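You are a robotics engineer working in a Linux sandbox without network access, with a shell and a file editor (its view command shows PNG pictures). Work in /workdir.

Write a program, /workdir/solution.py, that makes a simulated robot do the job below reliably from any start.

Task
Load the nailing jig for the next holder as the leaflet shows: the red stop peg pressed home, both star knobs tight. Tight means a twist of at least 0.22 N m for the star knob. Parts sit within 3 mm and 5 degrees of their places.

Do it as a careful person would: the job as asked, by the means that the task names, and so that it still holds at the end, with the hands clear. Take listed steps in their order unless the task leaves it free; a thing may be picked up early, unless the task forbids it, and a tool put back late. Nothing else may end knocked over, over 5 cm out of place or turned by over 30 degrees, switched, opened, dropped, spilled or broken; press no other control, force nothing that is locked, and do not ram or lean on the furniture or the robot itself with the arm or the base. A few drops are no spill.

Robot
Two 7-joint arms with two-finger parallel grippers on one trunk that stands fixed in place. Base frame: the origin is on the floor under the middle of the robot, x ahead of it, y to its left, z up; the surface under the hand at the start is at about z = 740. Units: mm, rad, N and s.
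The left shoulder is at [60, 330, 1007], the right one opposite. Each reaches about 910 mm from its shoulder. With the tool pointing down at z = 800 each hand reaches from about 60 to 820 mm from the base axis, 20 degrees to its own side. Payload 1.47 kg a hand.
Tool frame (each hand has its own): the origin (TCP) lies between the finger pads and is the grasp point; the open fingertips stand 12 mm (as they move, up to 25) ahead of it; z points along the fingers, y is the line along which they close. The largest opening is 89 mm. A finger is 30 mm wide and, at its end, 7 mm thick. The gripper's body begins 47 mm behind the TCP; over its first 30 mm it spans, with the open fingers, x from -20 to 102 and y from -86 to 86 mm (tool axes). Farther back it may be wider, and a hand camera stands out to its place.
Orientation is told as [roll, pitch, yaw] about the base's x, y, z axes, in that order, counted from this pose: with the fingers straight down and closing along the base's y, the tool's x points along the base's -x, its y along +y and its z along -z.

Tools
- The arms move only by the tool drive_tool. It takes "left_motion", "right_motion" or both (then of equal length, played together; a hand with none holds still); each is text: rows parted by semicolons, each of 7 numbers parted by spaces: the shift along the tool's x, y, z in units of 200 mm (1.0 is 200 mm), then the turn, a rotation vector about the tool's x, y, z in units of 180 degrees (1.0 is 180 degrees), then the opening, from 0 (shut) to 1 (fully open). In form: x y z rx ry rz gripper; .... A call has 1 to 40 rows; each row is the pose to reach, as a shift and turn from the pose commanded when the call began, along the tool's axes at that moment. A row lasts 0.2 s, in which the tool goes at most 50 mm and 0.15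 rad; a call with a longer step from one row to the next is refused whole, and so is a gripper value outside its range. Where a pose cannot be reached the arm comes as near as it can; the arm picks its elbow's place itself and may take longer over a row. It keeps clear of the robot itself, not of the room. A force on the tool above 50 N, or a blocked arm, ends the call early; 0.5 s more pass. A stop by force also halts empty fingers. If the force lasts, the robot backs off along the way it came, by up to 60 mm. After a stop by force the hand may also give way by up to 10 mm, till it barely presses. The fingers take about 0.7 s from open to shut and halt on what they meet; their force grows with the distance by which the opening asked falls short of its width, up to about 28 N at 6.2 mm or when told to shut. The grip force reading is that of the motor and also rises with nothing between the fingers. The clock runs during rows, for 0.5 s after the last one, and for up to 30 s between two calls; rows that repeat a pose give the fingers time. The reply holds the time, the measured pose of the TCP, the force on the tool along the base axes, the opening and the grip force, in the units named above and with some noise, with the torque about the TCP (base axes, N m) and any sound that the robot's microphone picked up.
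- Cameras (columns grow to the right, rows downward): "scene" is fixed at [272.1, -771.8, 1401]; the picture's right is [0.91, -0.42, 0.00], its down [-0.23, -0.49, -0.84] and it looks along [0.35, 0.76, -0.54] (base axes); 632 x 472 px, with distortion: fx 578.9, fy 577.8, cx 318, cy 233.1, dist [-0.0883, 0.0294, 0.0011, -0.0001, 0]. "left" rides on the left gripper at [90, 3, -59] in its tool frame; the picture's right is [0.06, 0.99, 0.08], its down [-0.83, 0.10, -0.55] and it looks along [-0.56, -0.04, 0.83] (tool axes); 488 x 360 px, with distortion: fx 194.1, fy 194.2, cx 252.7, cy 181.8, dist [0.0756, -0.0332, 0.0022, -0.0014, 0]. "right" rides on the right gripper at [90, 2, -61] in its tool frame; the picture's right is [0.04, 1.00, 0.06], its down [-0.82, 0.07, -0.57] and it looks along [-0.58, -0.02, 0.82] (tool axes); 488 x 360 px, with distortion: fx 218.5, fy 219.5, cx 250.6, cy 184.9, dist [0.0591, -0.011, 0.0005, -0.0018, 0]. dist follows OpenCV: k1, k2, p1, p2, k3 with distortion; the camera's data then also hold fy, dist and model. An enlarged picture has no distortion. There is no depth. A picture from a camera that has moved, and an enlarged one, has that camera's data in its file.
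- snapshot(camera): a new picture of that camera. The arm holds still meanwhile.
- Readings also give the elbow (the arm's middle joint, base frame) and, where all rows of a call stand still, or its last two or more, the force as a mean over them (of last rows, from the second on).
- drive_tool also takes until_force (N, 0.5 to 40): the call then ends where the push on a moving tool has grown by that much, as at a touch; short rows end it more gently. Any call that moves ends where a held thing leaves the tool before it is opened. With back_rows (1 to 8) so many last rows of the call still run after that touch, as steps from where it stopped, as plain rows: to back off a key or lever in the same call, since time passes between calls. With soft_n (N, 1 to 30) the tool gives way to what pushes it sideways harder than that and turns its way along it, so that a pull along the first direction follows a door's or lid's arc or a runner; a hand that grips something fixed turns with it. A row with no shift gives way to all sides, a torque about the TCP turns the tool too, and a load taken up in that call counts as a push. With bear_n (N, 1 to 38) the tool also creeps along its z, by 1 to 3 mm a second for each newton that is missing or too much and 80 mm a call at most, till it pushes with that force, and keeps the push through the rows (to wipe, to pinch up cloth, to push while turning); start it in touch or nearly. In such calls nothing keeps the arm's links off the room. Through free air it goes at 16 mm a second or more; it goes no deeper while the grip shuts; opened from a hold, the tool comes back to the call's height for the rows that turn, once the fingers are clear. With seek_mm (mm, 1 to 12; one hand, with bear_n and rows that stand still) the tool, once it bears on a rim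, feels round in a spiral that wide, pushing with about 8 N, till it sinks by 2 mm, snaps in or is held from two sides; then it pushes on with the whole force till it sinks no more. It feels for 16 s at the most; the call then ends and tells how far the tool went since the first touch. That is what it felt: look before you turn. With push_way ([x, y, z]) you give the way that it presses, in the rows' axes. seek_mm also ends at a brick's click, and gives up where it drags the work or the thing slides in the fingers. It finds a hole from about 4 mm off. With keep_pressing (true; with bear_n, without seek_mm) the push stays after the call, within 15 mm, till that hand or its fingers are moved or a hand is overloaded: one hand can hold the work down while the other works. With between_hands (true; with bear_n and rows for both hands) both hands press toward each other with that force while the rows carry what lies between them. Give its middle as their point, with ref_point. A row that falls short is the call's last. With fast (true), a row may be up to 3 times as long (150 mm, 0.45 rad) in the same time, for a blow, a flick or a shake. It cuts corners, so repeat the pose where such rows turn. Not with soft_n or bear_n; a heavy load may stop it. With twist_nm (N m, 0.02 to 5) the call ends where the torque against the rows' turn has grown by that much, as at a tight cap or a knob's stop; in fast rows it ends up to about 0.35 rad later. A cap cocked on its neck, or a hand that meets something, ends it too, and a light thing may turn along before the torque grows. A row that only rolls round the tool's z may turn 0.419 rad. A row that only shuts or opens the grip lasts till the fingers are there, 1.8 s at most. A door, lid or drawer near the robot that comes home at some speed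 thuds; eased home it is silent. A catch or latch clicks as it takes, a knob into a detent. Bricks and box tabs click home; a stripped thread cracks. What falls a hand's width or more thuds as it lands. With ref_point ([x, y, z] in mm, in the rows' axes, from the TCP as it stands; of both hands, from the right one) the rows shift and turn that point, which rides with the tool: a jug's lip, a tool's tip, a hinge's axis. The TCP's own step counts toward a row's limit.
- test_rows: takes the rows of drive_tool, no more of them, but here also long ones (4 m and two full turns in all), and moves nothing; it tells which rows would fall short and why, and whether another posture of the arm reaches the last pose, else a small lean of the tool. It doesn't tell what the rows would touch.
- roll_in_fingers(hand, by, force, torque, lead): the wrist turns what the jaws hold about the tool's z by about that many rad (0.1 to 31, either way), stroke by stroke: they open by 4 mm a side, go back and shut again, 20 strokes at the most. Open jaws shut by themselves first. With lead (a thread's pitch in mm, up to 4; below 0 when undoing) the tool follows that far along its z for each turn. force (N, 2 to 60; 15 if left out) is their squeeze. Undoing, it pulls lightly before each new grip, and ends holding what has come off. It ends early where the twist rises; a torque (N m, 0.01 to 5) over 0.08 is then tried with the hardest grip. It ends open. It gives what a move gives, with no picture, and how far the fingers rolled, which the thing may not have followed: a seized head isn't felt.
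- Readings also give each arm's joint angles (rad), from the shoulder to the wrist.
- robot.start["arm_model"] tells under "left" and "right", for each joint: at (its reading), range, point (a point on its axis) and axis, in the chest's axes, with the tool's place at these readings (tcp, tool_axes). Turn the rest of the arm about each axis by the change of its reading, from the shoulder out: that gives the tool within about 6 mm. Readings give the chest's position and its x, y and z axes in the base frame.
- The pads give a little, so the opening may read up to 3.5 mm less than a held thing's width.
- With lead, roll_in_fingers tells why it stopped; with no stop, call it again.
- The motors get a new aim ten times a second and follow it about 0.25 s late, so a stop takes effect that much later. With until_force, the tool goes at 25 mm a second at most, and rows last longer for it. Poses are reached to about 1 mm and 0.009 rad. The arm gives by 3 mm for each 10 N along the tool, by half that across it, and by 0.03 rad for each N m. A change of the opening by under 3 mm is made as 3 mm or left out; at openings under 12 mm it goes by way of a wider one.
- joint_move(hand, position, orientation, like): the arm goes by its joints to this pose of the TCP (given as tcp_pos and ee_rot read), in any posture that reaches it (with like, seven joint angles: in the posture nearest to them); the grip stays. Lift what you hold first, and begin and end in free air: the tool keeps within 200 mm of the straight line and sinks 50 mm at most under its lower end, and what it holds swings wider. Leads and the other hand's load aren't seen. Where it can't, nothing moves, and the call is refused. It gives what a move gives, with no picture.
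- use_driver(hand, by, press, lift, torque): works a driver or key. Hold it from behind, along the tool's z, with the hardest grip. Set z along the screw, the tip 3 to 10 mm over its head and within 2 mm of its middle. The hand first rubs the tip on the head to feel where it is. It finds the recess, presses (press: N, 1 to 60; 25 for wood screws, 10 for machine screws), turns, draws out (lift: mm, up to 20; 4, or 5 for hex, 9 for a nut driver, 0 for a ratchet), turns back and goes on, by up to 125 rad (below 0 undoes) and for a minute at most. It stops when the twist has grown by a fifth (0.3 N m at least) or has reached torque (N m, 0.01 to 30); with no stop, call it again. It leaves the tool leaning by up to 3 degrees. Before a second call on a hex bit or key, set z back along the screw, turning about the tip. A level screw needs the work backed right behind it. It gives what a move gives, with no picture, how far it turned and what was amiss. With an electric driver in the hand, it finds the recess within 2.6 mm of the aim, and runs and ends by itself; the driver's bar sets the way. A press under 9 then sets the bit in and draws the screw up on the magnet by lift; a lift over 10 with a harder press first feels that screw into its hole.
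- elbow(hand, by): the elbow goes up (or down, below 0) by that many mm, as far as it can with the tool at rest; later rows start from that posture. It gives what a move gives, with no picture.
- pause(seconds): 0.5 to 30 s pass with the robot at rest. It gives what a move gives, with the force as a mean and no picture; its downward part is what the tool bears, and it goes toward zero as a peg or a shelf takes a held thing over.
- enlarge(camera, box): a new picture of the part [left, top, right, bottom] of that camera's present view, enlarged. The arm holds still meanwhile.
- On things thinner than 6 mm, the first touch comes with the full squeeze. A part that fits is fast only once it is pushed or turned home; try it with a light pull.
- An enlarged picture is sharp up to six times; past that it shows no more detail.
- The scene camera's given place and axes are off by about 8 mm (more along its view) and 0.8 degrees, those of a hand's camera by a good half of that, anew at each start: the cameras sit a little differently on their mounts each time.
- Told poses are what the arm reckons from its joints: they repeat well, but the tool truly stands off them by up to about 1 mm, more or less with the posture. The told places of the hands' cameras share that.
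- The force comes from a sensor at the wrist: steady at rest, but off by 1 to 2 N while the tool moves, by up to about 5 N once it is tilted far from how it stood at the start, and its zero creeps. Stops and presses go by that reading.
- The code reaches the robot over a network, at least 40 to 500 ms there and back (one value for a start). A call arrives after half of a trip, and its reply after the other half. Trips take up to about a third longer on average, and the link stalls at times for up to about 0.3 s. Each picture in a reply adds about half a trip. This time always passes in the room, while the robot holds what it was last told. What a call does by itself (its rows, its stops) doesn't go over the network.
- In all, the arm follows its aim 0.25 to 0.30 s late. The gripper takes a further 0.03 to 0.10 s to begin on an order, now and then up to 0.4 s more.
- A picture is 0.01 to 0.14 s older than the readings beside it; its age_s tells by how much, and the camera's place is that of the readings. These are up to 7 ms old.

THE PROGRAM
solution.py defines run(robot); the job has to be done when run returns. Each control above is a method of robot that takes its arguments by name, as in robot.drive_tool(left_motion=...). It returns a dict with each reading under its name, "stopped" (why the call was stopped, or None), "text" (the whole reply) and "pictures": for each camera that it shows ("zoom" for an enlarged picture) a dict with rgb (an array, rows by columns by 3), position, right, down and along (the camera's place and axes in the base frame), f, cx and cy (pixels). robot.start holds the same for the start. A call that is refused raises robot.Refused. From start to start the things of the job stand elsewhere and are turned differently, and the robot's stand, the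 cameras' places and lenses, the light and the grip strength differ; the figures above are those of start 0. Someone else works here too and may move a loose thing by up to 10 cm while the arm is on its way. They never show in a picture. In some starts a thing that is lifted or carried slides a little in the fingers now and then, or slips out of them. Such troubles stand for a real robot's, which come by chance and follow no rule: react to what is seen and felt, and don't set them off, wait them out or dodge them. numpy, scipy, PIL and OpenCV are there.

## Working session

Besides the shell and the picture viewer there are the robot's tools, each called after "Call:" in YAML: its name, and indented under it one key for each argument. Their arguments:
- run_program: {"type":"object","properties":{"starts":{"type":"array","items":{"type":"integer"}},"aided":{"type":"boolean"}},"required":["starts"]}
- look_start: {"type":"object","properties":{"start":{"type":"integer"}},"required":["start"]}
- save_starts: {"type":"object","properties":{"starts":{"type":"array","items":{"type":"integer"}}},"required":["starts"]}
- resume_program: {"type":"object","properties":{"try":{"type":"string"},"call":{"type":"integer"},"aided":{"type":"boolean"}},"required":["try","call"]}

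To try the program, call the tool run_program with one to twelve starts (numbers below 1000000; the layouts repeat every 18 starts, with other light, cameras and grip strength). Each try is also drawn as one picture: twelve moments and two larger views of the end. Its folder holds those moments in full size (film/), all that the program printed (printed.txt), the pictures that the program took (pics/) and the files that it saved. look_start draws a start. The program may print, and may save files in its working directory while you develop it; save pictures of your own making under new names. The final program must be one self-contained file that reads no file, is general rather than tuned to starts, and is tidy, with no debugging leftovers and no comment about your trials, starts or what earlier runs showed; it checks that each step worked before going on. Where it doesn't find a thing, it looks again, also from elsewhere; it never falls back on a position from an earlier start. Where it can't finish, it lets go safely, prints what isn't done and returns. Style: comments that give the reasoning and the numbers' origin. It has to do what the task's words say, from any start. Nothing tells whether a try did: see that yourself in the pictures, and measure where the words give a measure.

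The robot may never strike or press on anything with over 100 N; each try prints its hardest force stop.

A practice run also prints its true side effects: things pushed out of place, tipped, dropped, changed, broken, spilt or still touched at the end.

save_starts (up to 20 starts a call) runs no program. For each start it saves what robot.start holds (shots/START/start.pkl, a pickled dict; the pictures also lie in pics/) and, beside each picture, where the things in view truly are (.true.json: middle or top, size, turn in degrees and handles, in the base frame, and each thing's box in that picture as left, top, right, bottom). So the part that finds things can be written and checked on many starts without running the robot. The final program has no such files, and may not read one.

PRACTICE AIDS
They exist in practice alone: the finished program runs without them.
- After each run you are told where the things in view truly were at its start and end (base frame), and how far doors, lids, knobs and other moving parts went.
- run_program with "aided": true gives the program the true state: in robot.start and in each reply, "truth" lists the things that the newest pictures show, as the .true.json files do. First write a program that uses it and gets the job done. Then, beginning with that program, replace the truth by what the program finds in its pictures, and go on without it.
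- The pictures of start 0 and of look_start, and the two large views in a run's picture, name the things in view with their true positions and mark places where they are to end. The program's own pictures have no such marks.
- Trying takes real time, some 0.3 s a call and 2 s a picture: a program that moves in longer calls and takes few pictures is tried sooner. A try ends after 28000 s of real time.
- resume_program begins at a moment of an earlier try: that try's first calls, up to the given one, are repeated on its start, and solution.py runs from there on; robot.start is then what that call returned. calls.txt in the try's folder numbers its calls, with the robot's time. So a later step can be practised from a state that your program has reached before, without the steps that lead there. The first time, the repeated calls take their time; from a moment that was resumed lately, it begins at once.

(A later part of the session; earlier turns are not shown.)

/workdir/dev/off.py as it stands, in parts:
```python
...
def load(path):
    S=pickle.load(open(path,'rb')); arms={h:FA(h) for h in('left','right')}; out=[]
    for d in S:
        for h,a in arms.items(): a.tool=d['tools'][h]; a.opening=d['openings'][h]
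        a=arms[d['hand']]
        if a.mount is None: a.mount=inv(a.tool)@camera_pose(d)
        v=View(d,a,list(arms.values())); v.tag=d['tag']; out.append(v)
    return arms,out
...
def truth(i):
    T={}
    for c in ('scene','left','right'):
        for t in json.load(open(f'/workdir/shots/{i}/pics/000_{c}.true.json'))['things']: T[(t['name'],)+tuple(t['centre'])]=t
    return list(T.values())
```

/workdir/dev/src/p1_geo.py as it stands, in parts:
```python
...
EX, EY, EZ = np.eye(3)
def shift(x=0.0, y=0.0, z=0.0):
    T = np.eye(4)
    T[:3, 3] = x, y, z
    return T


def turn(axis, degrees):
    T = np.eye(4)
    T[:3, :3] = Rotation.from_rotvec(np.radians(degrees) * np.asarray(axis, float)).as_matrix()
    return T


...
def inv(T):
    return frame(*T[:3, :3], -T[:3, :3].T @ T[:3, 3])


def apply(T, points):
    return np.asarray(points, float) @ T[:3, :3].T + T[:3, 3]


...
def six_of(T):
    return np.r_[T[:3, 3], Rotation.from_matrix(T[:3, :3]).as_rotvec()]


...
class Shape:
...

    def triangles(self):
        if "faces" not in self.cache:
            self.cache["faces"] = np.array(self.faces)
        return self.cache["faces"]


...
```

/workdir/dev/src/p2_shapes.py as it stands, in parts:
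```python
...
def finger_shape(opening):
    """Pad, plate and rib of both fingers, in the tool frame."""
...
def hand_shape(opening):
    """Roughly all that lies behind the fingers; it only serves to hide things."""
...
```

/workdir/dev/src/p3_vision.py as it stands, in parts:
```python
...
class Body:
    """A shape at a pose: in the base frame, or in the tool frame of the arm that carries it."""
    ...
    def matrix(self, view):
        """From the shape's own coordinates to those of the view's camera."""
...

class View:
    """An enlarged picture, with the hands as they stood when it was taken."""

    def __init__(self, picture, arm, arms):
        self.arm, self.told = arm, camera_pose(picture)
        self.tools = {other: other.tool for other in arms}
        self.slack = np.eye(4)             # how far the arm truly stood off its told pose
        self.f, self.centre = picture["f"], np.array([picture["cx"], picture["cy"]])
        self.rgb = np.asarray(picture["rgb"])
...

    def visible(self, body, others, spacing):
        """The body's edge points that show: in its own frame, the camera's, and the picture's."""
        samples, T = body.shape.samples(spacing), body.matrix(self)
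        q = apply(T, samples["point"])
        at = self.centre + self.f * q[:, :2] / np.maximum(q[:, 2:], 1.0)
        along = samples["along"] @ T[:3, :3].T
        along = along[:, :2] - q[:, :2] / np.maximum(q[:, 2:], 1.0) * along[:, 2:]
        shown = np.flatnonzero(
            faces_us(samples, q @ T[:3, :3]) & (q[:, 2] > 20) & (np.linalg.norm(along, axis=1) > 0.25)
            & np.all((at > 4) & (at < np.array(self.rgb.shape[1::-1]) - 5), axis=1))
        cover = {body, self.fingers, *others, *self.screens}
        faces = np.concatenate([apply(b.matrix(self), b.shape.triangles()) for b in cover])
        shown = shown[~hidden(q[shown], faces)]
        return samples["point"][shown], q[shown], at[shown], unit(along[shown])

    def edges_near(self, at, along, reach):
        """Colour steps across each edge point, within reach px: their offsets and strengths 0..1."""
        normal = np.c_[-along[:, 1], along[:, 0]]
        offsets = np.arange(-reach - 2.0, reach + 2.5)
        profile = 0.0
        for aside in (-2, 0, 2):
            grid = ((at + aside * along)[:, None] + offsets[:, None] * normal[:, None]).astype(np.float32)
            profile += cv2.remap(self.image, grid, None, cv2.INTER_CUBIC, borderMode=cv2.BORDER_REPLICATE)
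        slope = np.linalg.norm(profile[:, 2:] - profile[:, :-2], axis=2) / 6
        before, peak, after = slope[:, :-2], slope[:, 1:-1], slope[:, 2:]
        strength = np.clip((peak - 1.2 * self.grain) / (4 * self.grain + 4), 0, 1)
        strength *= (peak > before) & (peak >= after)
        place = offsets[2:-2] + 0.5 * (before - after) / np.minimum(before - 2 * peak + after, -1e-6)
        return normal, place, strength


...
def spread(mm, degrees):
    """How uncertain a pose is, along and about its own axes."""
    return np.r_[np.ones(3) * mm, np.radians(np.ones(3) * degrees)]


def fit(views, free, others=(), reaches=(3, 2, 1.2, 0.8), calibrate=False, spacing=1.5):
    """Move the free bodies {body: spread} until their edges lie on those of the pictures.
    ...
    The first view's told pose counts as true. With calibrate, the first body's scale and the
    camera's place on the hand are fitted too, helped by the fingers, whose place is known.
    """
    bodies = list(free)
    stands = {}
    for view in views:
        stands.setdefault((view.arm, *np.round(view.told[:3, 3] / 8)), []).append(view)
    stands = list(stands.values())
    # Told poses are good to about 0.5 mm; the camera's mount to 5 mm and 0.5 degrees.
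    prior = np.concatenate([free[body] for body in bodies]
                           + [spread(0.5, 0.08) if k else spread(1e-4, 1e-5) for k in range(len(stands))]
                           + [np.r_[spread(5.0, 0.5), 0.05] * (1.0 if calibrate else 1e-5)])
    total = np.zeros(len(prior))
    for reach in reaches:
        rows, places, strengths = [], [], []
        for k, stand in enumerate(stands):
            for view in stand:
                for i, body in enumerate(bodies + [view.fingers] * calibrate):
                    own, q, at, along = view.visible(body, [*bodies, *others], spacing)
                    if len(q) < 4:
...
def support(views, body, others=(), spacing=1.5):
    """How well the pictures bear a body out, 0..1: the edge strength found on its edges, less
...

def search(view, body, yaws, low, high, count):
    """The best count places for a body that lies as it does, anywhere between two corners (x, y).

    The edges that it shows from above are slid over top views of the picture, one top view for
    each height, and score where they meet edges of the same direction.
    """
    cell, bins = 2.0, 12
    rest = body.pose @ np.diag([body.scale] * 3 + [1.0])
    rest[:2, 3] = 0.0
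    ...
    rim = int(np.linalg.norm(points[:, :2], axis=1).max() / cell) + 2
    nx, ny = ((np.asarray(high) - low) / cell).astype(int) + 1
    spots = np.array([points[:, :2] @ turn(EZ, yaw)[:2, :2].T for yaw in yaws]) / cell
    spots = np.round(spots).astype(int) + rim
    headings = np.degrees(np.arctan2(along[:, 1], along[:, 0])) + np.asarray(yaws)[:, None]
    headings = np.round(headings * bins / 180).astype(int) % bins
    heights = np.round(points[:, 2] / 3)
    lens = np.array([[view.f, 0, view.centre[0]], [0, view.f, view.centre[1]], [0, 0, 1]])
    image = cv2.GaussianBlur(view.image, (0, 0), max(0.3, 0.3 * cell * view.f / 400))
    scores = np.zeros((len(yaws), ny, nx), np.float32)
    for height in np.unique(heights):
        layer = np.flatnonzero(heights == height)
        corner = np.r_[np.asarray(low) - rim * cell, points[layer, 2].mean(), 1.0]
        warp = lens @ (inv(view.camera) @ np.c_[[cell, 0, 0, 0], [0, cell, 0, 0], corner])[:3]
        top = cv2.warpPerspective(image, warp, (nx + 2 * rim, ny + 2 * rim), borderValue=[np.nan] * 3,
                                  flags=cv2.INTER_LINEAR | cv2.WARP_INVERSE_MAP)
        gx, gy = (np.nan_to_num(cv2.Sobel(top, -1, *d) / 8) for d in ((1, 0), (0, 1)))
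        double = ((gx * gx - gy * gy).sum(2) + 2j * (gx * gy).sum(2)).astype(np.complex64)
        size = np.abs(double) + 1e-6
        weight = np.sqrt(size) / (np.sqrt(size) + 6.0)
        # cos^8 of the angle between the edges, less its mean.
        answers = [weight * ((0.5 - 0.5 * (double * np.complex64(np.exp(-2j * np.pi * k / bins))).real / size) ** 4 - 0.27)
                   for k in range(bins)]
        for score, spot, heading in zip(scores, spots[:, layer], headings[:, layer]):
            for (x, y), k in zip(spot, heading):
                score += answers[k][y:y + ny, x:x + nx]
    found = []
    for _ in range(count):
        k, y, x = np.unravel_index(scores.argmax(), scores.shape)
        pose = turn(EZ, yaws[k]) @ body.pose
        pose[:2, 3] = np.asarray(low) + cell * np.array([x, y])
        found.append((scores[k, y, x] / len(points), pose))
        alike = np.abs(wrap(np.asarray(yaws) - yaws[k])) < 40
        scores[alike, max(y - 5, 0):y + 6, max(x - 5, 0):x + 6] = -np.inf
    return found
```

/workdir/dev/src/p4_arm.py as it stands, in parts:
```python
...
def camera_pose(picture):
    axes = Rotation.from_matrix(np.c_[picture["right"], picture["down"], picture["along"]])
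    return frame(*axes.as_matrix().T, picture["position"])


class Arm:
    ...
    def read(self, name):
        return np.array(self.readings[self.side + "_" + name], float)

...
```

```bash
cd /workdir/dev; python - <<'E'
s=open('src/p3_vision.py').read()
old=s[s.index("def search(view"):]
new='''def edge_field(image):
    """Per pixel a complex number: twice the direction of the colour step, its strength 0..1."""
    gx, gy = (np.nan_to_num(cv2.Sobel(image, -1, *d) / 8) for d in ((1, 0), (0, 1)))
    double = ((gx * gx - gy * gy).sum(2) + 2j * (gx * gy).sum(2)).astype(np.complex64)
    size = np.sqrt(np.abs(double))
    return double / (size * (size + 6.0) + 1e-6)


def agreement(field, heading):
    """Strength times cos^8 of the angle to an edge of this heading (rad), less its mean."""
    size = np.abs(field) + 1e-6
    cosine = (field * np.exp(-2j * np.asarray(heading)).astype(np.complex64)).real / size
    return size * ((0.5 - 0.5 * cosine) ** 4 - 0.27)


def grid(ranges, cell):
    """All shifts along x, y, z within +- ranges, about cell mm apart."""
    axes = [np.linspace(-r, r, 2 * int(round(r / c)) + 1) for r, c in zip(ranges, np.ones(3) * cell)]
    poses = np.tile(np.eye(4), (np.prod([len(a) for a in axes]), 1, 1))
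    poses[:, :3, 3] = np.stack(np.meshgrid(*axes), -1).reshape(-1, 3)
    return poses


def scan(views, body, moves, others=(), cell=1.5, count=4):
    """The best few of many poses body.pose @ move, by the edges that they meet."""
    scores = np.zeros(len(moves))
    for view in views:
        own, q, _, along = view.visible(body, others, 2.0)
        if len(q) < 4:
            continue
        thin = slice(None, None, len(q) // 150 + 1)
        shrink = min(1.0, np.median(q[:, 2]) / view.f / (0.7 * cell))
        field = edge_field(cv2.resize(view.image, None, fx=shrink, fy=shrink, interpolation=cv2.INTER_AREA))
        T = body.matrix(view) @ np.diag([1 / body.scale] * 3 + [1.0]) @ moves
        q = (own[thin] * body.scale) @ T[:, :3, :3].transpose(0, 2, 1) + T[:, None, :3, 3]
        at = np.floor((view.centre + 0.5 + view.f * q[..., :2] / np.maximum(q[..., 2:], 1.0)) * shrink).astype(int)
        inside = np.all((at >= 0) & (at < field.shape[::-1]), axis=2)
        met = field[at[..., 1] * inside, at[..., 0] * inside] * inside
        scores += agreement(met, np.arctan2(along[thin, 1], along[thin, 0])).sum(1) * thin.step
    corners = body.shape.corners() @ moves[:, :3, :3].transpose(0, 2, 1) + moves[:, None, :3, 3]
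    found = []
    for _ in range(count):
        best = scores.argmax()
        found.append(body.pose @ moves[best])
        scores[np.abs(corners - corners[best]).max((1, 2)) < 1.7 * cell] = -np.inf
    return found


def choose(views, body, poses, uncertain, others=(), reaches=(2.5, 1.5, 1.0, 0.7)):
    """Fit the body from each of these poses and keep the one borne out best; gives its support."""
    results = []
    for pose in poses:
        body.pose = pose
        for view in views:
            view.slack = np.eye(4)
        fit(views, {body: uncertain}, others, reaches)
        results.append((support(views, body, others), body.pose, [view.slack for view in views]))
    best, body.pose, slacks = max(results, key=lambda result: result[0])
    for view, slack in zip(views, slacks):
        view.slack = slack
    return best


'''+old
a=new.index("        gx, gy = (np.nan_to_num(cv2.Sobel(top"); b=new.index("        for score, spot, heading in zip")
new=new[:a]+"""        field = edge_field(top)
        answers = [agreement(field, np.pi * k / bins) for k in range(bins)]
"""+new[b:]
s=s.replace(old,new)
s=s.replace("cover = {body, self.fingers, *others, *self.screens}","cover = dict.fromkeys([body, self.fingers, *others, *self.screens])")
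s=s.replace("np.r_[spread(5.0, 0.5), 0.05]","np.r_[spread([5, 5, 10], 0.5), 0.05]")
s=s.replace("the camera's mount to 5 mm and 0.5 degrees","the camera's mount to 5 mm (more along its view)\n    # and 0.5 degrees")
open('src/p3_vision.py','w').write(s)
s=open('src/p1_geo.py').read()
s=s.replace('''    def triangles(self):''','''    def corners(self):
        """Those of the box around the shape."""
        ends = np.array(self.edges)[:, 0]
        return np.stack(np.meshgrid(*np.c_[ends.min(0), ends.max(0)]), -1).reshape(-1, 3)

    def triangles(self):''')
open('src/p1_geo.py','w').write(s)
s=open('t.py').read()
a=s.index("    tr=[]"); b=s.index("    sv=[v")
s=s[:a]+"""    fing=own[0].fingers
    for v in own: v.fingers=fing
    a.fix=np.eye(4)
    poses=scan(own,fing,a.mount@grid((15,15,24),(1,1,3))@inv(a.mount),cell=1.2)
    sc=choose(own,fing,poses,spread(3,.5))
    a.fix=inv(a.mount)@inv(fing.pose)@a.mount; fing.pose=np.eye(4); f0=six_of(a.fix); tr=[(sc,)]
"""+s[b:]
open('t.py','w').write(s)
E
python t.py
```

```text
0 l 1 [ 1.99 -4.67 -1.27] -> [652.17  -4.76 757.19] -91.36 [0.13 0.09] 1.0031 th 17.1 fix [ 2.45 -4.85 -1.1 ] [-0.06 -0.37  0.18] [0.82 0.79 0.8  0.62 0.69 0.77] 1.5
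0 r 1 [ 2.06  4.43 -2.35] -> [652.32  -4.53 756.88] -91.49 [ 0.09 -0.  ] 1.0019 th 16.9 fix [ 1.87  4.47 -2.3 ] [ 0.2   0.12 -0.12] [0.79 0.83 0.81 0.7  0.77 0.74] 1.3
1 l 1 [ 0.44 -2.97 -2.7 ] -> [670.86  29.35 758.21] -88.86 [0.05 0.11] 0.9553 th 18.0 fix [ 0.67 -2.92 -2.72] [ 0.12 -0.16 -0.18] [0.8  0.78 0.81 0.62 0.71 0.74] 1.4
1 r 1 [-0.1   4.18  9.5 ] -> [672.    28.95 759.4 ] -88.99 [-0.07  0.06] 0.9517 th 19.3 fix [-0.42  3.7   9.77] [-0.18  0.42 -0.08] [0.75 0.81 0.81 0.65 0.72 0.65] 1.4
2 l 1 [ 4.1  -0.26 -3.61] -> [656.88  10.43 761.02] -89.48 [-0.05 -0.01] 0.9817 th 19.4 fix [ 4.13 -0.25 -3.58] [ 0.16 -0.04 -0.08] [0.78 0.78 0.79 0.59 0.62 0.79] 1.5
2 r 1 [-0.07  5.01 12.3 ] -> [657.46  10.79 760.77] -89.41 [-0.06 -0.15] 0.9820 th 19.1 fix [-0.47  4.75 12.4 ] [-0.17  0.41 -0.17] [0.78 0.83 0.79 0.72 0.63 0.69] 1.4
3 l 1 [ 5.33 -5.81  4.65] -> [655.3   24.95 752.66] -88.98 [ 0.13 -0.02] 0.9497 th 18.6 fix [ 5.   -5.92  4.68] [-0.04  0.38 -0.28] [0.82 0.77 0.76 0.67 0.66 0.73] 1.4
3 r 1 [-1.29 -1.54  7.81] -> [655.65  25.62 751.77] -88.83 [0.08 0.03] 0.9521 th 17.6 fix [-0.82 -1.81  7.93] [-0.25 -0.39  0.44] [0.8  0.83 0.8  0.67 0.76 0.7 ] 1.3
4 l 1 [0.57 1.83 1.97] -> [675.68 -66.53 756.77] -96.65 [-0.01 -0.03] 0.9872 th 18.0 fix [1.03 1.54 2.33] [-0.14 -0.15  0.22] [0.72 0.8  0.78 0.6  0.56 0.77] 1.4
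4 r 1 [-4.26 -0.7   0.77] -> [676.19 -66.9  755.86] -96.13 [-0.    0.02] 0.9899 th 17.0 fix [-4.92 -0.09  0.67] [0.63 0.6  0.15] [0.83 0.85 0.83 0.64 0.75 0.69] 1.4
5 l 1 [ 2.3  -1.36  7.92] -> [663.99 -21.22 758.82] -92.95 [-0.03 -0.07] 0.9547 th 18.7 fix [ 1.85 -1.44  7.89] [0.05 0.61 0.02] [0.79 0.83 0.82 0.7  0.7  0.77] 1.4
5 r 1 [ 1.42  1.09 -5.84] -> [664.11 -21.09 756.61] -92.97 [ 0.05 -0.08] 0.9604 th 16.3 fix [ 0.99  1.05 -5.81] [0.03 0.02 0.03] [0.82 0.82 0.8  0.7  0.66 0.69] 1.4
6 l 1 [-0.38  3.83 -7.29] -> [673.51  39.34 749.39] -88.01 [ 0.12 -0.02] 0.9400 th 17.4 fix [-0.14  3.82 -7.2 ] [ 0.07 -0.3  -0.03] [0.86 0.76 0.8  0.67 0.53 0.78] 1.5
6 r 1 [ 4.27  6.47 13.11] -> [674.97  38.46 747.38] -88.28 [0.08 0.02] 0.9463 th 15.2 fix [ 5.14  6.67 13.41] [ 0.28 -0.63  0.1 ] [0.74 0.8  0.82 0.6  0.3  0.73] 1.4
7 l 1 [ 1.65 -3.19 -7.53] -> [677.93 -13.48 763.91] -91.20 [-0.01 -0.01] 0.9216 th 19.4 fix [ 1.71 -3.05 -7.56] [ 0.18 -0.03  0.35] [0.76 0.82 0.81 0.68 0.71 0.76] 1.4
7 r 1 [  2.13   1.85 -16.58] -> [677.22 -14.57 762.53] -91.41 [-0.   -0.02] 0.9234 th 17.9 fix [  1.93   1.85 -16.5 ] [0.09 0.15 0.01] [0.79 0.79 0.8  0.61 0.74 0.76] 1.4
8 l 1 [-0.23 -1.94  2.9 ] -> [651.85   4.78 765.13] -90.12 [0.14 0.06] 0.9348 th 18.3 fix [-0.02 -1.64  2.86] [ 0.3  -0.19  0.08] [0.82 0.8  0.81 0.62 0.62 0.7 ] 1.4
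8 r 1 [ 2.95  3.   -3.37] -> [651.6    4.88 763.58] -90.03 [ 0.2 -0. ] 0.9372 th 16.6 fix [ 2.95  3.01 -3.33] [0.07 0.14 0.11] [0.81 0.84 0.78 0.64 0.76 0.65] 1.4
9 l 1 [-3.21  0.12  4.86] -> [647.55 -60.21 762.14] -96.04 [ 0.12 -0.01] 1.0174 th 17.8 fix [-3.16  0.29  4.84] [0.23 0.04 0.06] [0.76 0.84 0.83 0.66 0.74 0.82] 1.4
9 r 1 [ 4.3  -0.47  1.92] -> [646.21 -60.15 762.53] -95.83 [0.15 0.07] 1.0145 th 18.3 fix [ 4.04 -0.31  1.91] [0.23 0.25 0.06] [0.82 0.83 0.79 0.73 0.74 0.75] 1.3
10 l 1 [-3.74 -6.51  8.97] -> [653.25  31.59 759.38] -87.94 [-0.01  0.03] 0.9437 th 18.4 fix [-3.56 -6.5   8.92] [ 0.08 -0.12  0.03] [0.78 0.77 0.76 0.66 0.66 0.72] 1.4
10 r 1 [ 1.06  1.09 13.86] -> [653.91  32.27 757.12] -88.24 [ 0.   -0.04] 0.9489 th 15.9 fix [ 0.95  0.78 14.21] [ 0.08  0.34 -0.  ] [0.76 0.78 0.77 0.66 0.48 0.73] 1.3
11 l 1 [ 7.03  0.27 -3.02] -> [659.61 -13.47 753.17] -91.51 [0.11 0.06] 0.9261 th 17.5 fix [ 7.02  0.42 -2.98] [ 0.36 -0.17 -0.66] [0.78 0.71 0.77 0.65 0.72 0.82] 1.4
11 r 1 [-0.92 -1.84  3.97] -> [659.53 -13.38 752.9 ] -91.52 [-0.02  0.01] 0.9272 th 17.2 fix [-1.1  -2.08  4.23] [-0.16  0.16 -0.2 ] [0.79 0.8  0.78 0.53 0.73 0.71] 1.3
12 l 1 [ 1.92  1.25 -5.12] -> [651.35 -40.47 752.22] -94.17 [0.05 0.03] 0.9486 th 18.2 fix [ 2.02  0.93 -4.88] [-0.24 -0.14 -0.2 ] [0.75 0.8  0.78 0.59 0.65 0.8 ] 1.4
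12 r 1 [-3.57  4.09  8.59] -> [651.37 -40.07 751.07] -94.03 [0.02 0.01] 0.9496 th 16.9 fix [-3.65  4.23  8.63] [0.28 0.12 0.3 ] [0.81 0.78 0.77 0.56 0.71 0.69] 1.3
```

```bash
cd /workdir/dev; cp t.py calib.py; cat > t.py <<'E'
from calib import *
def slotpose(kind,slot,flip,s):
    W,al=(SIDE_HALF,SIDE_TAPER) if kind=='side' else (FACE_HALF,TAPER)
    return shift(0,slot*SLOT_PITCH*s,(SLOT_FLOOR+W*np.cos(np.radians(al)))*s)@turn(EZ,flip)@turn(EY,al)@UPRIGHT
for i in range(13):
    arms,V=load(f'../runs/00{6 if i==1 else 7}_start{i}/shots.pkl')
    T=truth(i); out=[]
    for h,a in arms.items():
        jig,tr,f0,views,log=cal(V,a); s=jig.scale; z=jig.pose[2,3]-PLATE_THICK*s
        sv=[v for v in V if v.arm is a and v.tag=='survey'][0]; zs=[v for v in V if v.arm is a and v.tag=='survey2']
        for name,key,yaws,dz in ((('core','core',np.arange(0,360,4.),0),('guide','guide',np.arange(0,360,3.),0),('knob','knob',np.arange(0,60,10.),0)) if h=='right' else (('peg','stop peg',[0.],BLOCK_TOP),('rack','stand',np.arange(-180,0,2.5),0),('knob','knob',np.arange(0,60,10.),0))):
            t0=time.time(); b=Body(SHAPES[name],shift(0,0,z+dz*s),s)
            lo,hi=((400,-480),(830,100)) if h=='right' else ((400,-150),(830,450))
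            c=search(sv,b,yaws,lo,hi,5); t1=time.time()
            tt=[t for t in T if key in t['name']] or [dict(centre=np.mean([t['centre'] for t in T if t['name'].endswith('slat')],0))]
            r=[]
            for sc,p in c:
                sup=choose(zs,b,[p],spread([3,3,1],[.3,.3,3]),[jig],reaches=(4,2.5,1.5,1))
                d=min(np.linalg.norm(b.pose[:2,3]-t['centre'][:2]) for t in tt)
                r.append('%.2f/%.2f%s'%(sc,sup,'*%.1f'%d if d<5 else ''))
            out.append('%s: %s (%.1fs)'%(name,' '.join(r),t1-t0))
    print(i,*out,sep='\n   ')
E
python t.py
```

```text
0
   peg: 0.51/0.64*0.9 0.26/0.06 0.25/0.05 0.21/0.12 0.21/0.08 (0.0s)
   rack: 0.38/0.48 0.38/0.68*0.5 0.38/0.37 0.33/0.30 0.32/0.21 (0.2s)
   knob: 0.32/0.41*1.5 0.27/0.35*1.9 0.22/0.23*0.9 0.19/0.21 0.18/0.21 (0.0s)
   core: 0.44/0.65*0.6 0.36/0.16 0.34/0.17 0.34/0.26 0.32/0.15 (0.2s)
   guide: 0.45/0.70*0.5 0.30/0.42 0.29/0.35*0.5 0.27/0.38 0.27/0.41 (0.2s)
   knob: 0.42/0.51*0.9 0.34/0.52*1.7 0.22/0.22*0.7 0.16/0.00 0.15/0.22 (0.0s)
1
   peg: 0.48/0.71*1.1 0.30/0.05 0.25/0.07 0.23/0.11 0.21/-0.00 (0.0s)
   rack: 0.36/0.61*0.4 0.31/0.39 0.30/0.28 0.29/0.18 0.28/0.30 (0.2s)
   knob: 0.30/0.45*1.4 0.28/0.53*1.5 0.27/0.52*0.6 0.22/0.24*1.4 0.19/0.09 (0.0s)
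   core: 0.40/0.55*0.7 0.33/0.18 0.32/0.25 0.32/0.14 0.30/0.18 (0.2s)
   guide: 0.42/0.77*0.5 0.28/0.31*0.8 0.27/0.53 0.26/0.20 0.26/0.25 (0.3s)
   knob: 0.33/0.40*0.9 0.25/0.44*1.6 0.24/0.44*1.6 0.23/0.33*1.8 0.14/0.00 (0.0s)
2
   peg: 0.47/0.73*0.2 0.33/0.06 0.29/0.02 0.20/0.15 0.20/0.01 (0.0s)
   rack: 0.35/0.68*1.1 0.35/0.25 0.33/0.15 0.32/0.12 0.31/0.32 (0.1s)
   knob: 0.37/0.66*0.4 0.23/0.41*0.4 0.17/0.12 0.16/0.01 0.15/0.16 (0.0s)
   core: 0.36/0.62*0.8 0.33/0.14 0.33/0.13 0.32/0.13 0.32/0.08 (0.3s)
   guide: 0.45/0.68*1.0 0.28/0.37*1.1 0.27/0.43 0.26/0.38 0.26/0.33 (0.3s)
   knob: 0.38/0.67*1.4 0.28/0.68*1.3 0.24/0.32*0.8 0.17/0.00 0.15/0.24*2.1 (0.0s)
3
   peg: 0.48/0.63*0.5 0.29/0.06 0.28/0.06 0.23/0.02 0.20/0.16 (0.0s)
   rack: 0.35/0.47*1.3 0.31/0.17 0.30/0.21 0.28/0.17 0.27/0.19 (0.2s)
   knob: 0.25/0.39*1.4 0.15/0.10 0.14/0.00 0.14/0.16 0.14/0.03 (0.0s)
   core: 0.44/0.45*1.2 0.33/0.24 0.33/0.23*1.5 0.32/0.18 0.31/0.12 (0.2s)
   guide: 0.47/0.65*1.0 0.31/0.40*0.5 0.26/0.51 0.25/0.38 0.25/0.37 (0.3s)
   knob: 0.31/0.47*1.3 0.25/0.53*1.0 0.19/0.00 0.16/0.00 0.15/0.12*2.2 (0.0s)
4
   peg: 0.50/0.64*0.9 0.26/0.03 0.23/0.08 0.22/0.03 0.22/0.01 (0.0s)
   rack: 0.33/0.51*1.1 0.28/0.17 0.28/0.40 0.27/0.22 0.27/0.24 (0.2s)
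   knob: 0.31/0.44*1.2 0.28/0.36*1.4 0.21/0.25*2.8 0.19/0.22 0.17/0.23 (0.0s)
   core: 0.34/0.27 0.33/0.15 0.32/0.15 0.31/0.18 0.31/0.65*0.9 (0.3s)
   guide: 0.38/0.73*1.8 0.27/0.51 0.26/0.19 0.26/0.36*2.0 0.25/0.26 (0.3s)
   knob: 0.41/0.48*0.2 0.26/0.37*1.4 0.25/0.31*0.9 0.15/0.26 0.14/-0.06 (0.0s)
5
   peg: 0.54/0.69*0.9 0.22/0.05 0.21/0.00 0.19/0.12 0.19/0.06 (0.0s)
   rack: 0.36/0.53*1.2 0.33/0.21 0.33/0.19 0.32/0.18 0.29/0.27 (0.2s)
   knob: 0.29/0.42*1.1 0.28/0.37*1.3 0.16/0.13 0.16/0.11 0.15/0.00 (0.0s)
   core: 0.36/0.15 0.34/0.65*0.5 0.34/0.13 0.33/0.14 0.33/0.20 (0.3s)
   guide: 0.43/0.62*0.4 0.28/0.16*0.4 0.27/0.55 0.26/0.00 0.26/0.22 (0.3s)
   knob: 0.45/0.50*0.5 0.29/0.38*2.1 0.15/0.13 0.15/0.00 0.14/0.13 (0.0s)
6
   peg: 0.47/0.51*0.4 0.27/0.06 0.20/0.05 0.18/0.08 0.18/0.05 (0.0s)
   rack: 0.37/0.69*0.6 0.36/0.48 0.35/0.40 0.34/0.17 0.31/0.22 (0.2s)
   knob: 0.28/0.55*0.0 0.23/0.41*0.9 0.15/0.28 0.15/0.22 0.15/0.28 (0.0s)
   core: 0.40/0.59*1.0 0.36/0.19 0.32/0.23*0.8 0.31/0.19 0.31/0.18 (0.2s)
   guide: 0.41/0.65*3.4 0.29/0.41*3.7 0.26/0.00 0.25/0.12 0.25/0.18 (0.3s)
   knob: 0.27/0.39*2.6 0.24/0.48*3.6 0.18/0.00 0.16/0.15*2.2 0.15/0.13 (0.0s)
7
   peg: 0.54/0.72*1.7 0.30/0.08 0.26/0.06 0.21/0.15 0.21/0.15 (0.0s)
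   rack: 0.39/0.55*2.0 0.33/0.19 0.32/0.30 0.32/0.22 0.31/0.38 (0.2s)
   knob: 0.35/0.60*2.6 0.35/0.63*1.9 0.18/0.18 0.17/0.20 0.16/0.27 (0.0s)
   core: 0.38/0.74*0.9 0.35/0.22 0.35/0.17 0.34/0.14 0.33/0.08 (0.3s)
   guide: 0.47/0.65*1.1 0.33/0.36*1.0 0.29/0.16 0.27/0.24 0.27/0.51 (0.3s)
   knob: 0.33/0.45*1.3 0.28/0.56*1.1 0.15/0.00 0.15/0.21 0.15/0.05 (0.0s)
8
   peg: 0.48/0.68*0.6 0.26/0.06 0.24/0.06 0.21/-0.02 0.21/-0.00 (0.0s)
   rack: 0.40/0.39 0.39/0.35 0.36/0.29 0.35/0.65*1.0 0.33/0.08 (0.2s)
   knob: 0.32/0.49*0.7 0.30/0.57*0.4 0.19/0.15 0.18/0.23 0.17/0.23 (0.0s)
   core: 0.36/0.17 0.35/0.16 0.34/0.74*1.0 0.33/0.13 0.33/0.16 (0.3s)
   guide: 0.44/0.68*1.3 0.30/0.41*0.5 0.29/0.09 0.29/0.49 0.27/0.52 (0.3s)
   knob: 0.34/0.60*1.3 0.26/0.57*1.0 0.17/0.16 0.16/0.23 0.16/0.15 (0.0s)
9
   peg: 0.46/0.68*0.2 0.23/0.00 0.22/0.25 0.22/0.03 0.22/0.14 (0.0s)
   rack: 0.37/0.55*0.3 0.31/0.34 0.30/0.27 0.30/0.40 0.30/0.34 (0.2s)
   knob: 0.31/0.00*2.0 0.26/0.35*0.2 0.19/0.22 0.19/0.00 0.18/0.15 (0.0s)
   core: 0.34/0.15 0.33/0.57*0.7 0.32/0.14 0.32/0.26 0.31/0.14 (0.3s)
   guide: 0.47/0.70*1.3 0.32/0.39*0.9 0.29/0.18 0.28/0.17 0.27/0.47 (0.3s)
   knob: 0.52/0.59*1.0 0.36/0.44*1.6 0.18/0.16 0.17/0.22*2.5 0.16/0.00 (0.0s)
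10
   peg: 0.51/0.63*0.3 0.32/0.05 0.25/0.10 0.18/0.00 0.17/0.08 (0.0s)
   rack: 0.32/0.27 0.31/0.35 0.31/0.25 0.29/0.28 0.29/0.17 (0.2s)
   knob: 0.31/0.58*0.4 0.29/0.60*1.2 0.20/0.22*1.1 0.17/0.17 0.15/0.13 (0.0s)
   core: 0.35/0.62*0.8 0.31/0.10 0.30/0.09 0.30/0.15 0.29/0.30 (0.3s)
   guide: 0.41/0.80*1.2 0.31/0.29*2.7 0.24/0.00 0.24/0.24 0.24/0.43 (0.3s)
   knob: 0.26/0.48*1.3 0.25/0.55*2.5 0.15/0.17*1.1 0.15/0.00 0.14/0.00 (0.0s)
11
   peg: 0.48/0.72*0.7 0.30/0.07 0.21/0.00 0.21/0.01 0.21/0.08 (0.0s)
   rack: 0.37/0.30 0.33/0.16 0.33/0.17 0.32/0.26 0.32/0.10 (0.2s)
   knob: 0.31/0.48*0.6 0.21/0.25 0.19/0.11 0.19/0.19 0.15/0.00 (0.0s)
   core: 0.35/0.21 0.34/0.15 0.33/0.11 0.33/0.10 0.32/0.24 (0.2s)
   guide: 0.41/0.68*1.1 0.29/0.32 0.27/0.22 0.27/0.24 0.26/0.17*2.7 (0.3s)
   knob: 0.44/0.47*0.4 0.24/0.31*0.6 0.19/0.09 0.16/0.07 0.15/-0.00 (0.0s)
12
   peg: 0.48/0.71*0.2 0.28/0.01 0.26/0.03 0.23/0.22 0.20/0.08 (0.0s)
   rack: 0.33/0.32 0.32/0.20 0.30/0.24 0.30/0.13 0.29/0.22 (0.2s)
   knob: 0.33/0.48*0.4 0.20/0.24 0.19/0.27 0.16/0.17 0.15/0.12 (0.0s)
   core: 0.34/0.14 0.33/0.58*0.5 0.33/0.15 0.31/0.26 0.31/0.28 (0.3s)
   guide: 0.40/0.69*1.1 0.28/0.49 0.27/0.38*1.6 0.26/0.29 0.25/0.21 (0.3s)
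   knob: 0.33/0.48*1.1 0.23/0.45*1.0 0.17/0.28*0.5 0.17/0.00 0.17/0.12 (0.0s)
```

```bash
cd /workdir/dev; python - <<'E'
s=open('src/p3_vision.py').read()
a=s.index("class View:"); b=s.index("    def visible(self")
s=s[:a]+'''class Outlook:
    """What a hand's camera has before it, with the hands as they stand now."""

    def __init__(self, arm, arms):
        self.arm, self.told = arm, arm.tool @ arm.mount
        self.tools = {other: other.tool for other in arms}
        self.slack = np.eye(4)             # how far the arm truly stood off its told pose
        self.f, self.centre = arm.lens["f"], np.array([arm.lens["cx"], arm.lens["cy"]])
        self.size = np.array(arm.lens["rgb"].shape[1::-1])
        self.fingers = Body(finger_shape(arm.opening), np.eye(4), arm=arm)
        self.screens = [Body(hand_shape(other.opening), np.eye(4), arm=other) for other in arms]
        self.screens += [Body(finger_shape(other.opening), np.eye(4), arm=other)
                         for other in arms if other is not arm]

    @property
    def camera(self):
        return self.told @ self.slack @ self.arm.fix

    def project(self, q):
        return self.centre + self.f * q[..., :2] / np.maximum(q[..., 2:], 1.0)

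'''+s[b:]
s=s.replace("        at = self.centre + self.f * q[:, :2] / np.maximum(q[:, 2:], 1.0)\n","        at = self.project(q)\n")
s=s.replace("np.array(self.rgb.shape[1::-1]) - 5","self.size - 5")
s=s.replace('''    def edges_near(self''','''
class View(Outlook):
    """An enlarged picture; those have no distortion."""

    def __init__(self, arm, arms, picture):
        super().__init__(arm, arms)
        self.told = camera_pose(picture)
        self.f, self.centre = picture["f"], np.array([picture["cx"], picture["cy"]])
        self.rgb = np.asarray(picture["rgb"])
        self.size = np.array(self.rgb.shape[1::-1])
        # The square root evens out contrast and grain between bright and dark parts.
        self.image = cv2.GaussianBlur(np.sqrt(255.0 * (self.rgb.astype(np.float32) + 4)), (0, 0), 0.8)
        self.grain = float(np.median(np.linalg.norm(self.image[2:] - self.image[:-2], axis=2))) / 2

    def without(self, bodies):
        """The image with these bodies and the hands blanked out."""
        mask = np.zeros(self.image.shape[:2], np.uint8)
        for body in (*bodies, self.fingers, *self.screens):
            faces = apply(body.matrix(self), body.shape.triangles())
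            for face in self.project(faces[faces[..., 2].min(1) > 10]):
                cv2.fillConvexPoly(mask, np.round(face).astype(np.int32), 1)
        return np.where(mask[..., None], np.float32(np.nan), self.image)

    def edges_near(self''')
s=s.replace("at = np.floor((view.centre + 0.5 + view.f * q[..., :2] / np.maximum(q[..., 2:], 1.0)) * shrink).astype(int)","at = np.floor((view.project(q) + 0.5) * shrink).astype(int)")
s=s.replace("def search(view, body, yaws, low, high, count):","def search(view, body, yaws, low, high, count, known=()):")
s=s.replace("    image = cv2.GaussianBlur(view.image, (0, 0), max(0.3, 0.3 * cell * view.f / 400))\n","""    image = view.without(known)
    # Short edges count as much as long ones, or any long straight line would score well.
    lengthwise = np.abs(along[:, 0]) > np.abs(along[:, 1])
    weights = np.where(lengthwise, 0.5 / max(lengthwise.sum(), 1), 0.5 / max((~lengthwise).sum(), 1))
""")
s=s.replace("""            for (x, y), k in zip(spot, heading):
                score += answers[k][y:y + ny, x:x + nx]""","""            for (x, y), k, weight in zip(spot, heading, weights[layer]):
                cv2.scaleAdd(answers[k][y:y + ny, x:x + nx], weight, score, score)""")
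s=s.replace("scores[k, y, x] / len(points)","scores[k, y, x]")
s=s.replace("(size + 6.0)","(size + 3.0)")
open('src/p3_vision.py','w').write(s)
s=open('off.py').read()
s=s.replace("if a.mount is None: a.mount=inv(a.tool)@camera_pose(d)","if a.mount is None: a.mount=inv(a.tool)@camera_pose(d); a.lens=d").replace("View(d,a,list(arms.values()))","View(a,list(arms.values()),d)")
open('off.py','w').write(s)
s=open('t.py').read()
s=s.replace("c=search(sv,b,yaws,lo,hi,5)","c=search(sv,b,yaws,lo,hi,12,[jig])").replace("choose(zs,b,","choose([sv],b,").replace("reaches=(4,2.5,1.5,1)","reaches=(4,2.5,1.5)")
s=s.replace("r.append('%.2f/%.2f%s'%(sc,sup,'*%.1f'%d if d<5 else ''))","r.append((sup+sc,'%d:%.2f/%.2f%s'%(len(r),sc,sup,'*' if d<5 else '')))")
s=s.replace("' '.join(r),t1-t0","' '.join(x[1] for x in sorted(r)[::-1][:4]),time.time()-t0")
s=s.replace("print(i,*out,sep='\\n   ')","print(i,*[o for o in out if not o.startswith('peg')],sep='\\n   ')")
open('t.py','w').write(s)
E
python t.py
```

```text
0
   rack: 0:0.47/0.74* 1:0.42/0.43 2:0.40/0.40 4:0.36/0.41 (0.4s)
   knob: 1:0.32/0.55* 0:0.38/0.48* 2:0.27/0.40* 3:0.23/0.35 (0.1s)
   core: 0:0.48/0.62* 1:0.35/0.27* 2:0.31/0.23 3:0.30/0.23 (0.5s)
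   guide: 0:0.48/0.63* 1:0.35/0.35* 6:0.23/0.35 7:0.22/0.34 (0.4s)
   knob: 1:0.39/0.55* 0:0.47/0.46* 2:0.25/0.36* 8:0.14/0.31 (0.1s)
1
   rack: 0:0.42/0.57* 2:0.31/0.39 3:0.31/0.33 1:0.31/0.28 (0.4s)
   knob: 0:0.33/0.67* 2:0.30/0.66* 1:0.33/0.62* 3:0.24/0.46* (0.1s)
   core: 0:0.44/0.50* 1:0.35/0.33* 3:0.29/0.24 6:0.27/0.24 (0.4s)
   guide: 0:0.46/0.58* 1:0.34/0.36* 3:0.30/0.27 2:0.30/0.26 (0.4s)
   knob: 3:0.27/0.51* 0:0.38/0.37* 1:0.30/0.44* 2:0.28/0.34* (0.1s)
2
   rack: 0:0.37/0.69* 7:0.25/0.55 3:0.29/0.43 4:0.28/0.37 (0.4s)
   knob: 0:0.40/0.72* 1:0.27/0.61* 2:0.21/0.35 5:0.15/0.28 (0.1s)
   core: 0:0.39/0.55* 1:0.30/0.20 2:0.28/0.21 5:0.25/0.22* (0.4s)
   guide: 0:0.50/0.66* 1:0.35/0.41* 10:0.21/0.51 6:0.22/0.32 (0.5s)
   knob: 0:0.42/0.70* 1:0.33/0.66* 2:0.27/0.58* 3:0.17/0.40* (0.1s)
3
   rack: 0:0.35/0.60* 11:0.20/0.47 2:0.28/0.31 3:0.27/0.29 (0.4s)
   knob: 0:0.31/0.55* 1:0.18/0.35 11:0.14/0.26 6:0.15/0.24 (0.1s)
   core: 0:0.48/0.63* 1:0.39/0.33* 10:0.26/0.30 2:0.30/0.21 (0.4s)
   guide: 0:0.52/0.71* 1:0.36/0.42* 9:0.21/0.50 3:0.27/0.33 (0.4s)
   knob: 1:0.31/0.55* 0:0.35/0.42* 9:0.15/0.31 3:0.17/0.26 (0.1s)
4
   rack: 0:0.37/0.49* 2:0.29/0.33 1:0.30/0.30 8:0.23/0.35 (0.4s)
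   knob: 0:0.35/0.57* 1:0.33/0.46* 2:0.26/0.46* 3:0.21/0.28 (0.1s)
   core: 0:0.33/0.47* 2:0.26/0.25 6:0.25/0.25 1:0.30/0.19 (0.4s)
   guide: 0:0.43/0.62* 1:0.32/0.36* 3:0.28/0.29 9:0.18/0.38 (0.5s)
   knob: 0:0.47/0.42* 1:0.34/0.36* 2:0.30/0.39* 11:0.13/0.33 (0.1s)
5
   rack: 0:0.39/0.62* 5:0.29/0.37 1:0.34/0.30 2:0.33/0.27 (0.4s)
   knob: 1:0.33/0.55* 0:0.35/0.52* 4:0.18/0.26 9:0.15/0.26 (0.1s)
   core: 0:0.38/0.54* 1:0.32/0.33* 2:0.31/0.30 5:0.26/0.33 (0.4s)
   guide: 0:0.47/0.70* 1:0.33/0.42* 4:0.22/0.39 5:0.21/0.37 (0.4s)
   knob: 0:0.45/0.49* 1:0.37/0.41* 4:0.15/0.32 7:0.13/0.27 (0.1s)
6
   rack: 0:0.46/0.75* 3:0.37/0.42 4:0.36/0.39 6:0.29/0.40 (0.4s)
   knob: 1:0.28/0.51* 0:0.29/0.46* 11:0.15/0.35 7:0.16/0.32 (0.1s)
   core: 0:0.45/0.60* 1:0.36/0.35* 3:0.30/0.24 8:0.28/0.24 (0.4s)
   guide: 0:0.44/0.66* 1:0.34/0.40* 3:0.27/0.31 11:0.19/0.38 (0.4s)
   knob: 1:0.24/0.46* 0:0.31/0.34* 3:0.17/0.31* 2:0.17/0.29 (0.1s)
7
   rack: 0:0.43/0.62* 2:0.33/0.35 1:0.36/0.28 3:0.33/0.29 (0.4s)
   knob: 1:0.39/0.77* 0:0.40/0.71* 5:0.17/0.45 8:0.16/0.44 (0.1s)
   core: 0:0.40/0.60* 3:0.31/0.35 7:0.28/0.38 1:0.37/0.27 (0.4s)
   guide: 0:0.50/0.67* 1:0.38/0.42* 3:0.31/0.31 2:0.33/0.28 (0.4s)
   knob: 0:0.37/0.44* 1:0.32/0.46* 10:0.14/0.34 3:0.16/0.25 (0.2s)
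8
   rack: 1:0.39/0.72* 0:0.42/0.42 2:0.38/0.37 4:0.34/0.35 (0.4s)
   knob: 1:0.33/0.65* 0:0.34/0.63* 3:0.19/0.30 4:0.19/0.29 (0.1s)
   core: 0:0.33/0.59* 3:0.27/0.29* 2:0.29/0.24 1:0.31/0.17 (0.4s)
   guide: 0:0.47/0.70* 1:0.35/0.41* 2:0.30/0.26 6:0.20/0.35 (0.4s)
   knob: 0:0.39/0.61* 1:0.28/0.53* 3:0.16/0.29* 2:0.18/0.23 (0.1s)
9
   rack: 0:0.37/0.64* 7:0.24/0.46 1:0.30/0.33 3:0.28/0.34 (0.4s)
   knob: 0:0.37/0.53* 1:0.31/0.45* 7:0.17/0.39 6:0.19/0.31* (0.1s)
   core: 0:0.38/0.47* 3:0.26/0.35 9:0.24/0.29 1:0.30/0.22 (0.4s)
   guide: 0:0.51/0.69* 1:0.38/0.42* 8:0.20/0.42 11:0.20/0.38 (0.4s)
   knob: 0:0.55/0.66* 1:0.42/0.50* 3:0.20/0.31* 6:0.15/0.35 (0.1s)
10
   rack: 0:0.42/0.56* 5:0.29/0.40 1:0.35/0.28 3:0.32/0.30 (0.4s)
   knob: 0:0.36/0.64* 1:0.32/0.56* 2:0.22/0.46* 4:0.18/0.32 (0.1s)
   core: 0:0.39/0.62* 1:0.31/0.33* 3:0.28/0.24 4:0.28/0.21 (0.4s)
   guide: 0:0.46/0.65* 1:0.37/0.35* 8:0.20/0.39 2:0.29/0.25 (0.4s)
   knob: 0:0.33/0.53* 1:0.27/0.47* 2:0.19/0.30* 11:0.14/0.30 (0.1s)
11
   rack: 0:0.37/0.27* 2:0.30/0.28 1:0.31/0.23 5:0.25/0.27 (0.4s)
   knob: 0:0.35/0.54* 6:0.16/0.44 8:0.15/0.31 1:0.23/0.19 (0.1s)
   core: 0:0.31/0.46* 1:0.30/0.22 2:0.28/0.14 3:0.26/0.15 (0.4s)
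   guide: 0:0.45/0.65* 1:0.31/0.40* 5:0.21/0.36 4:0.21/0.34 (0.4s)
   knob: 0:0.48/0.45* 1:0.28/0.41* 2:0.22/0.27 3:0.19/0.29* (0.1s)
12
   rack: 0:0.35/0.56* 3:0.29/0.33 2:0.29/0.33 1:0.31/0.30 (0.4s)
   knob: 0:0.38/0.67* 4:0.17/0.38* 7:0.15/0.39 1:0.21/0.31 (0.1s)
   core: 0:0.40/0.40* 3:0.28/0.20 1:0.31/0.16 5:0.27/0.20 (0.4s)
   guide: 0:0.45/0.68* 1:0.32/0.41* 5:0.20/0.44 2:0.27/0.26 (0.4s)
   knob: 0:0.39/0.41* 1:0.29/0.39* 2:0.20/0.31* 9:0.13/0.31 (0.1s)
```

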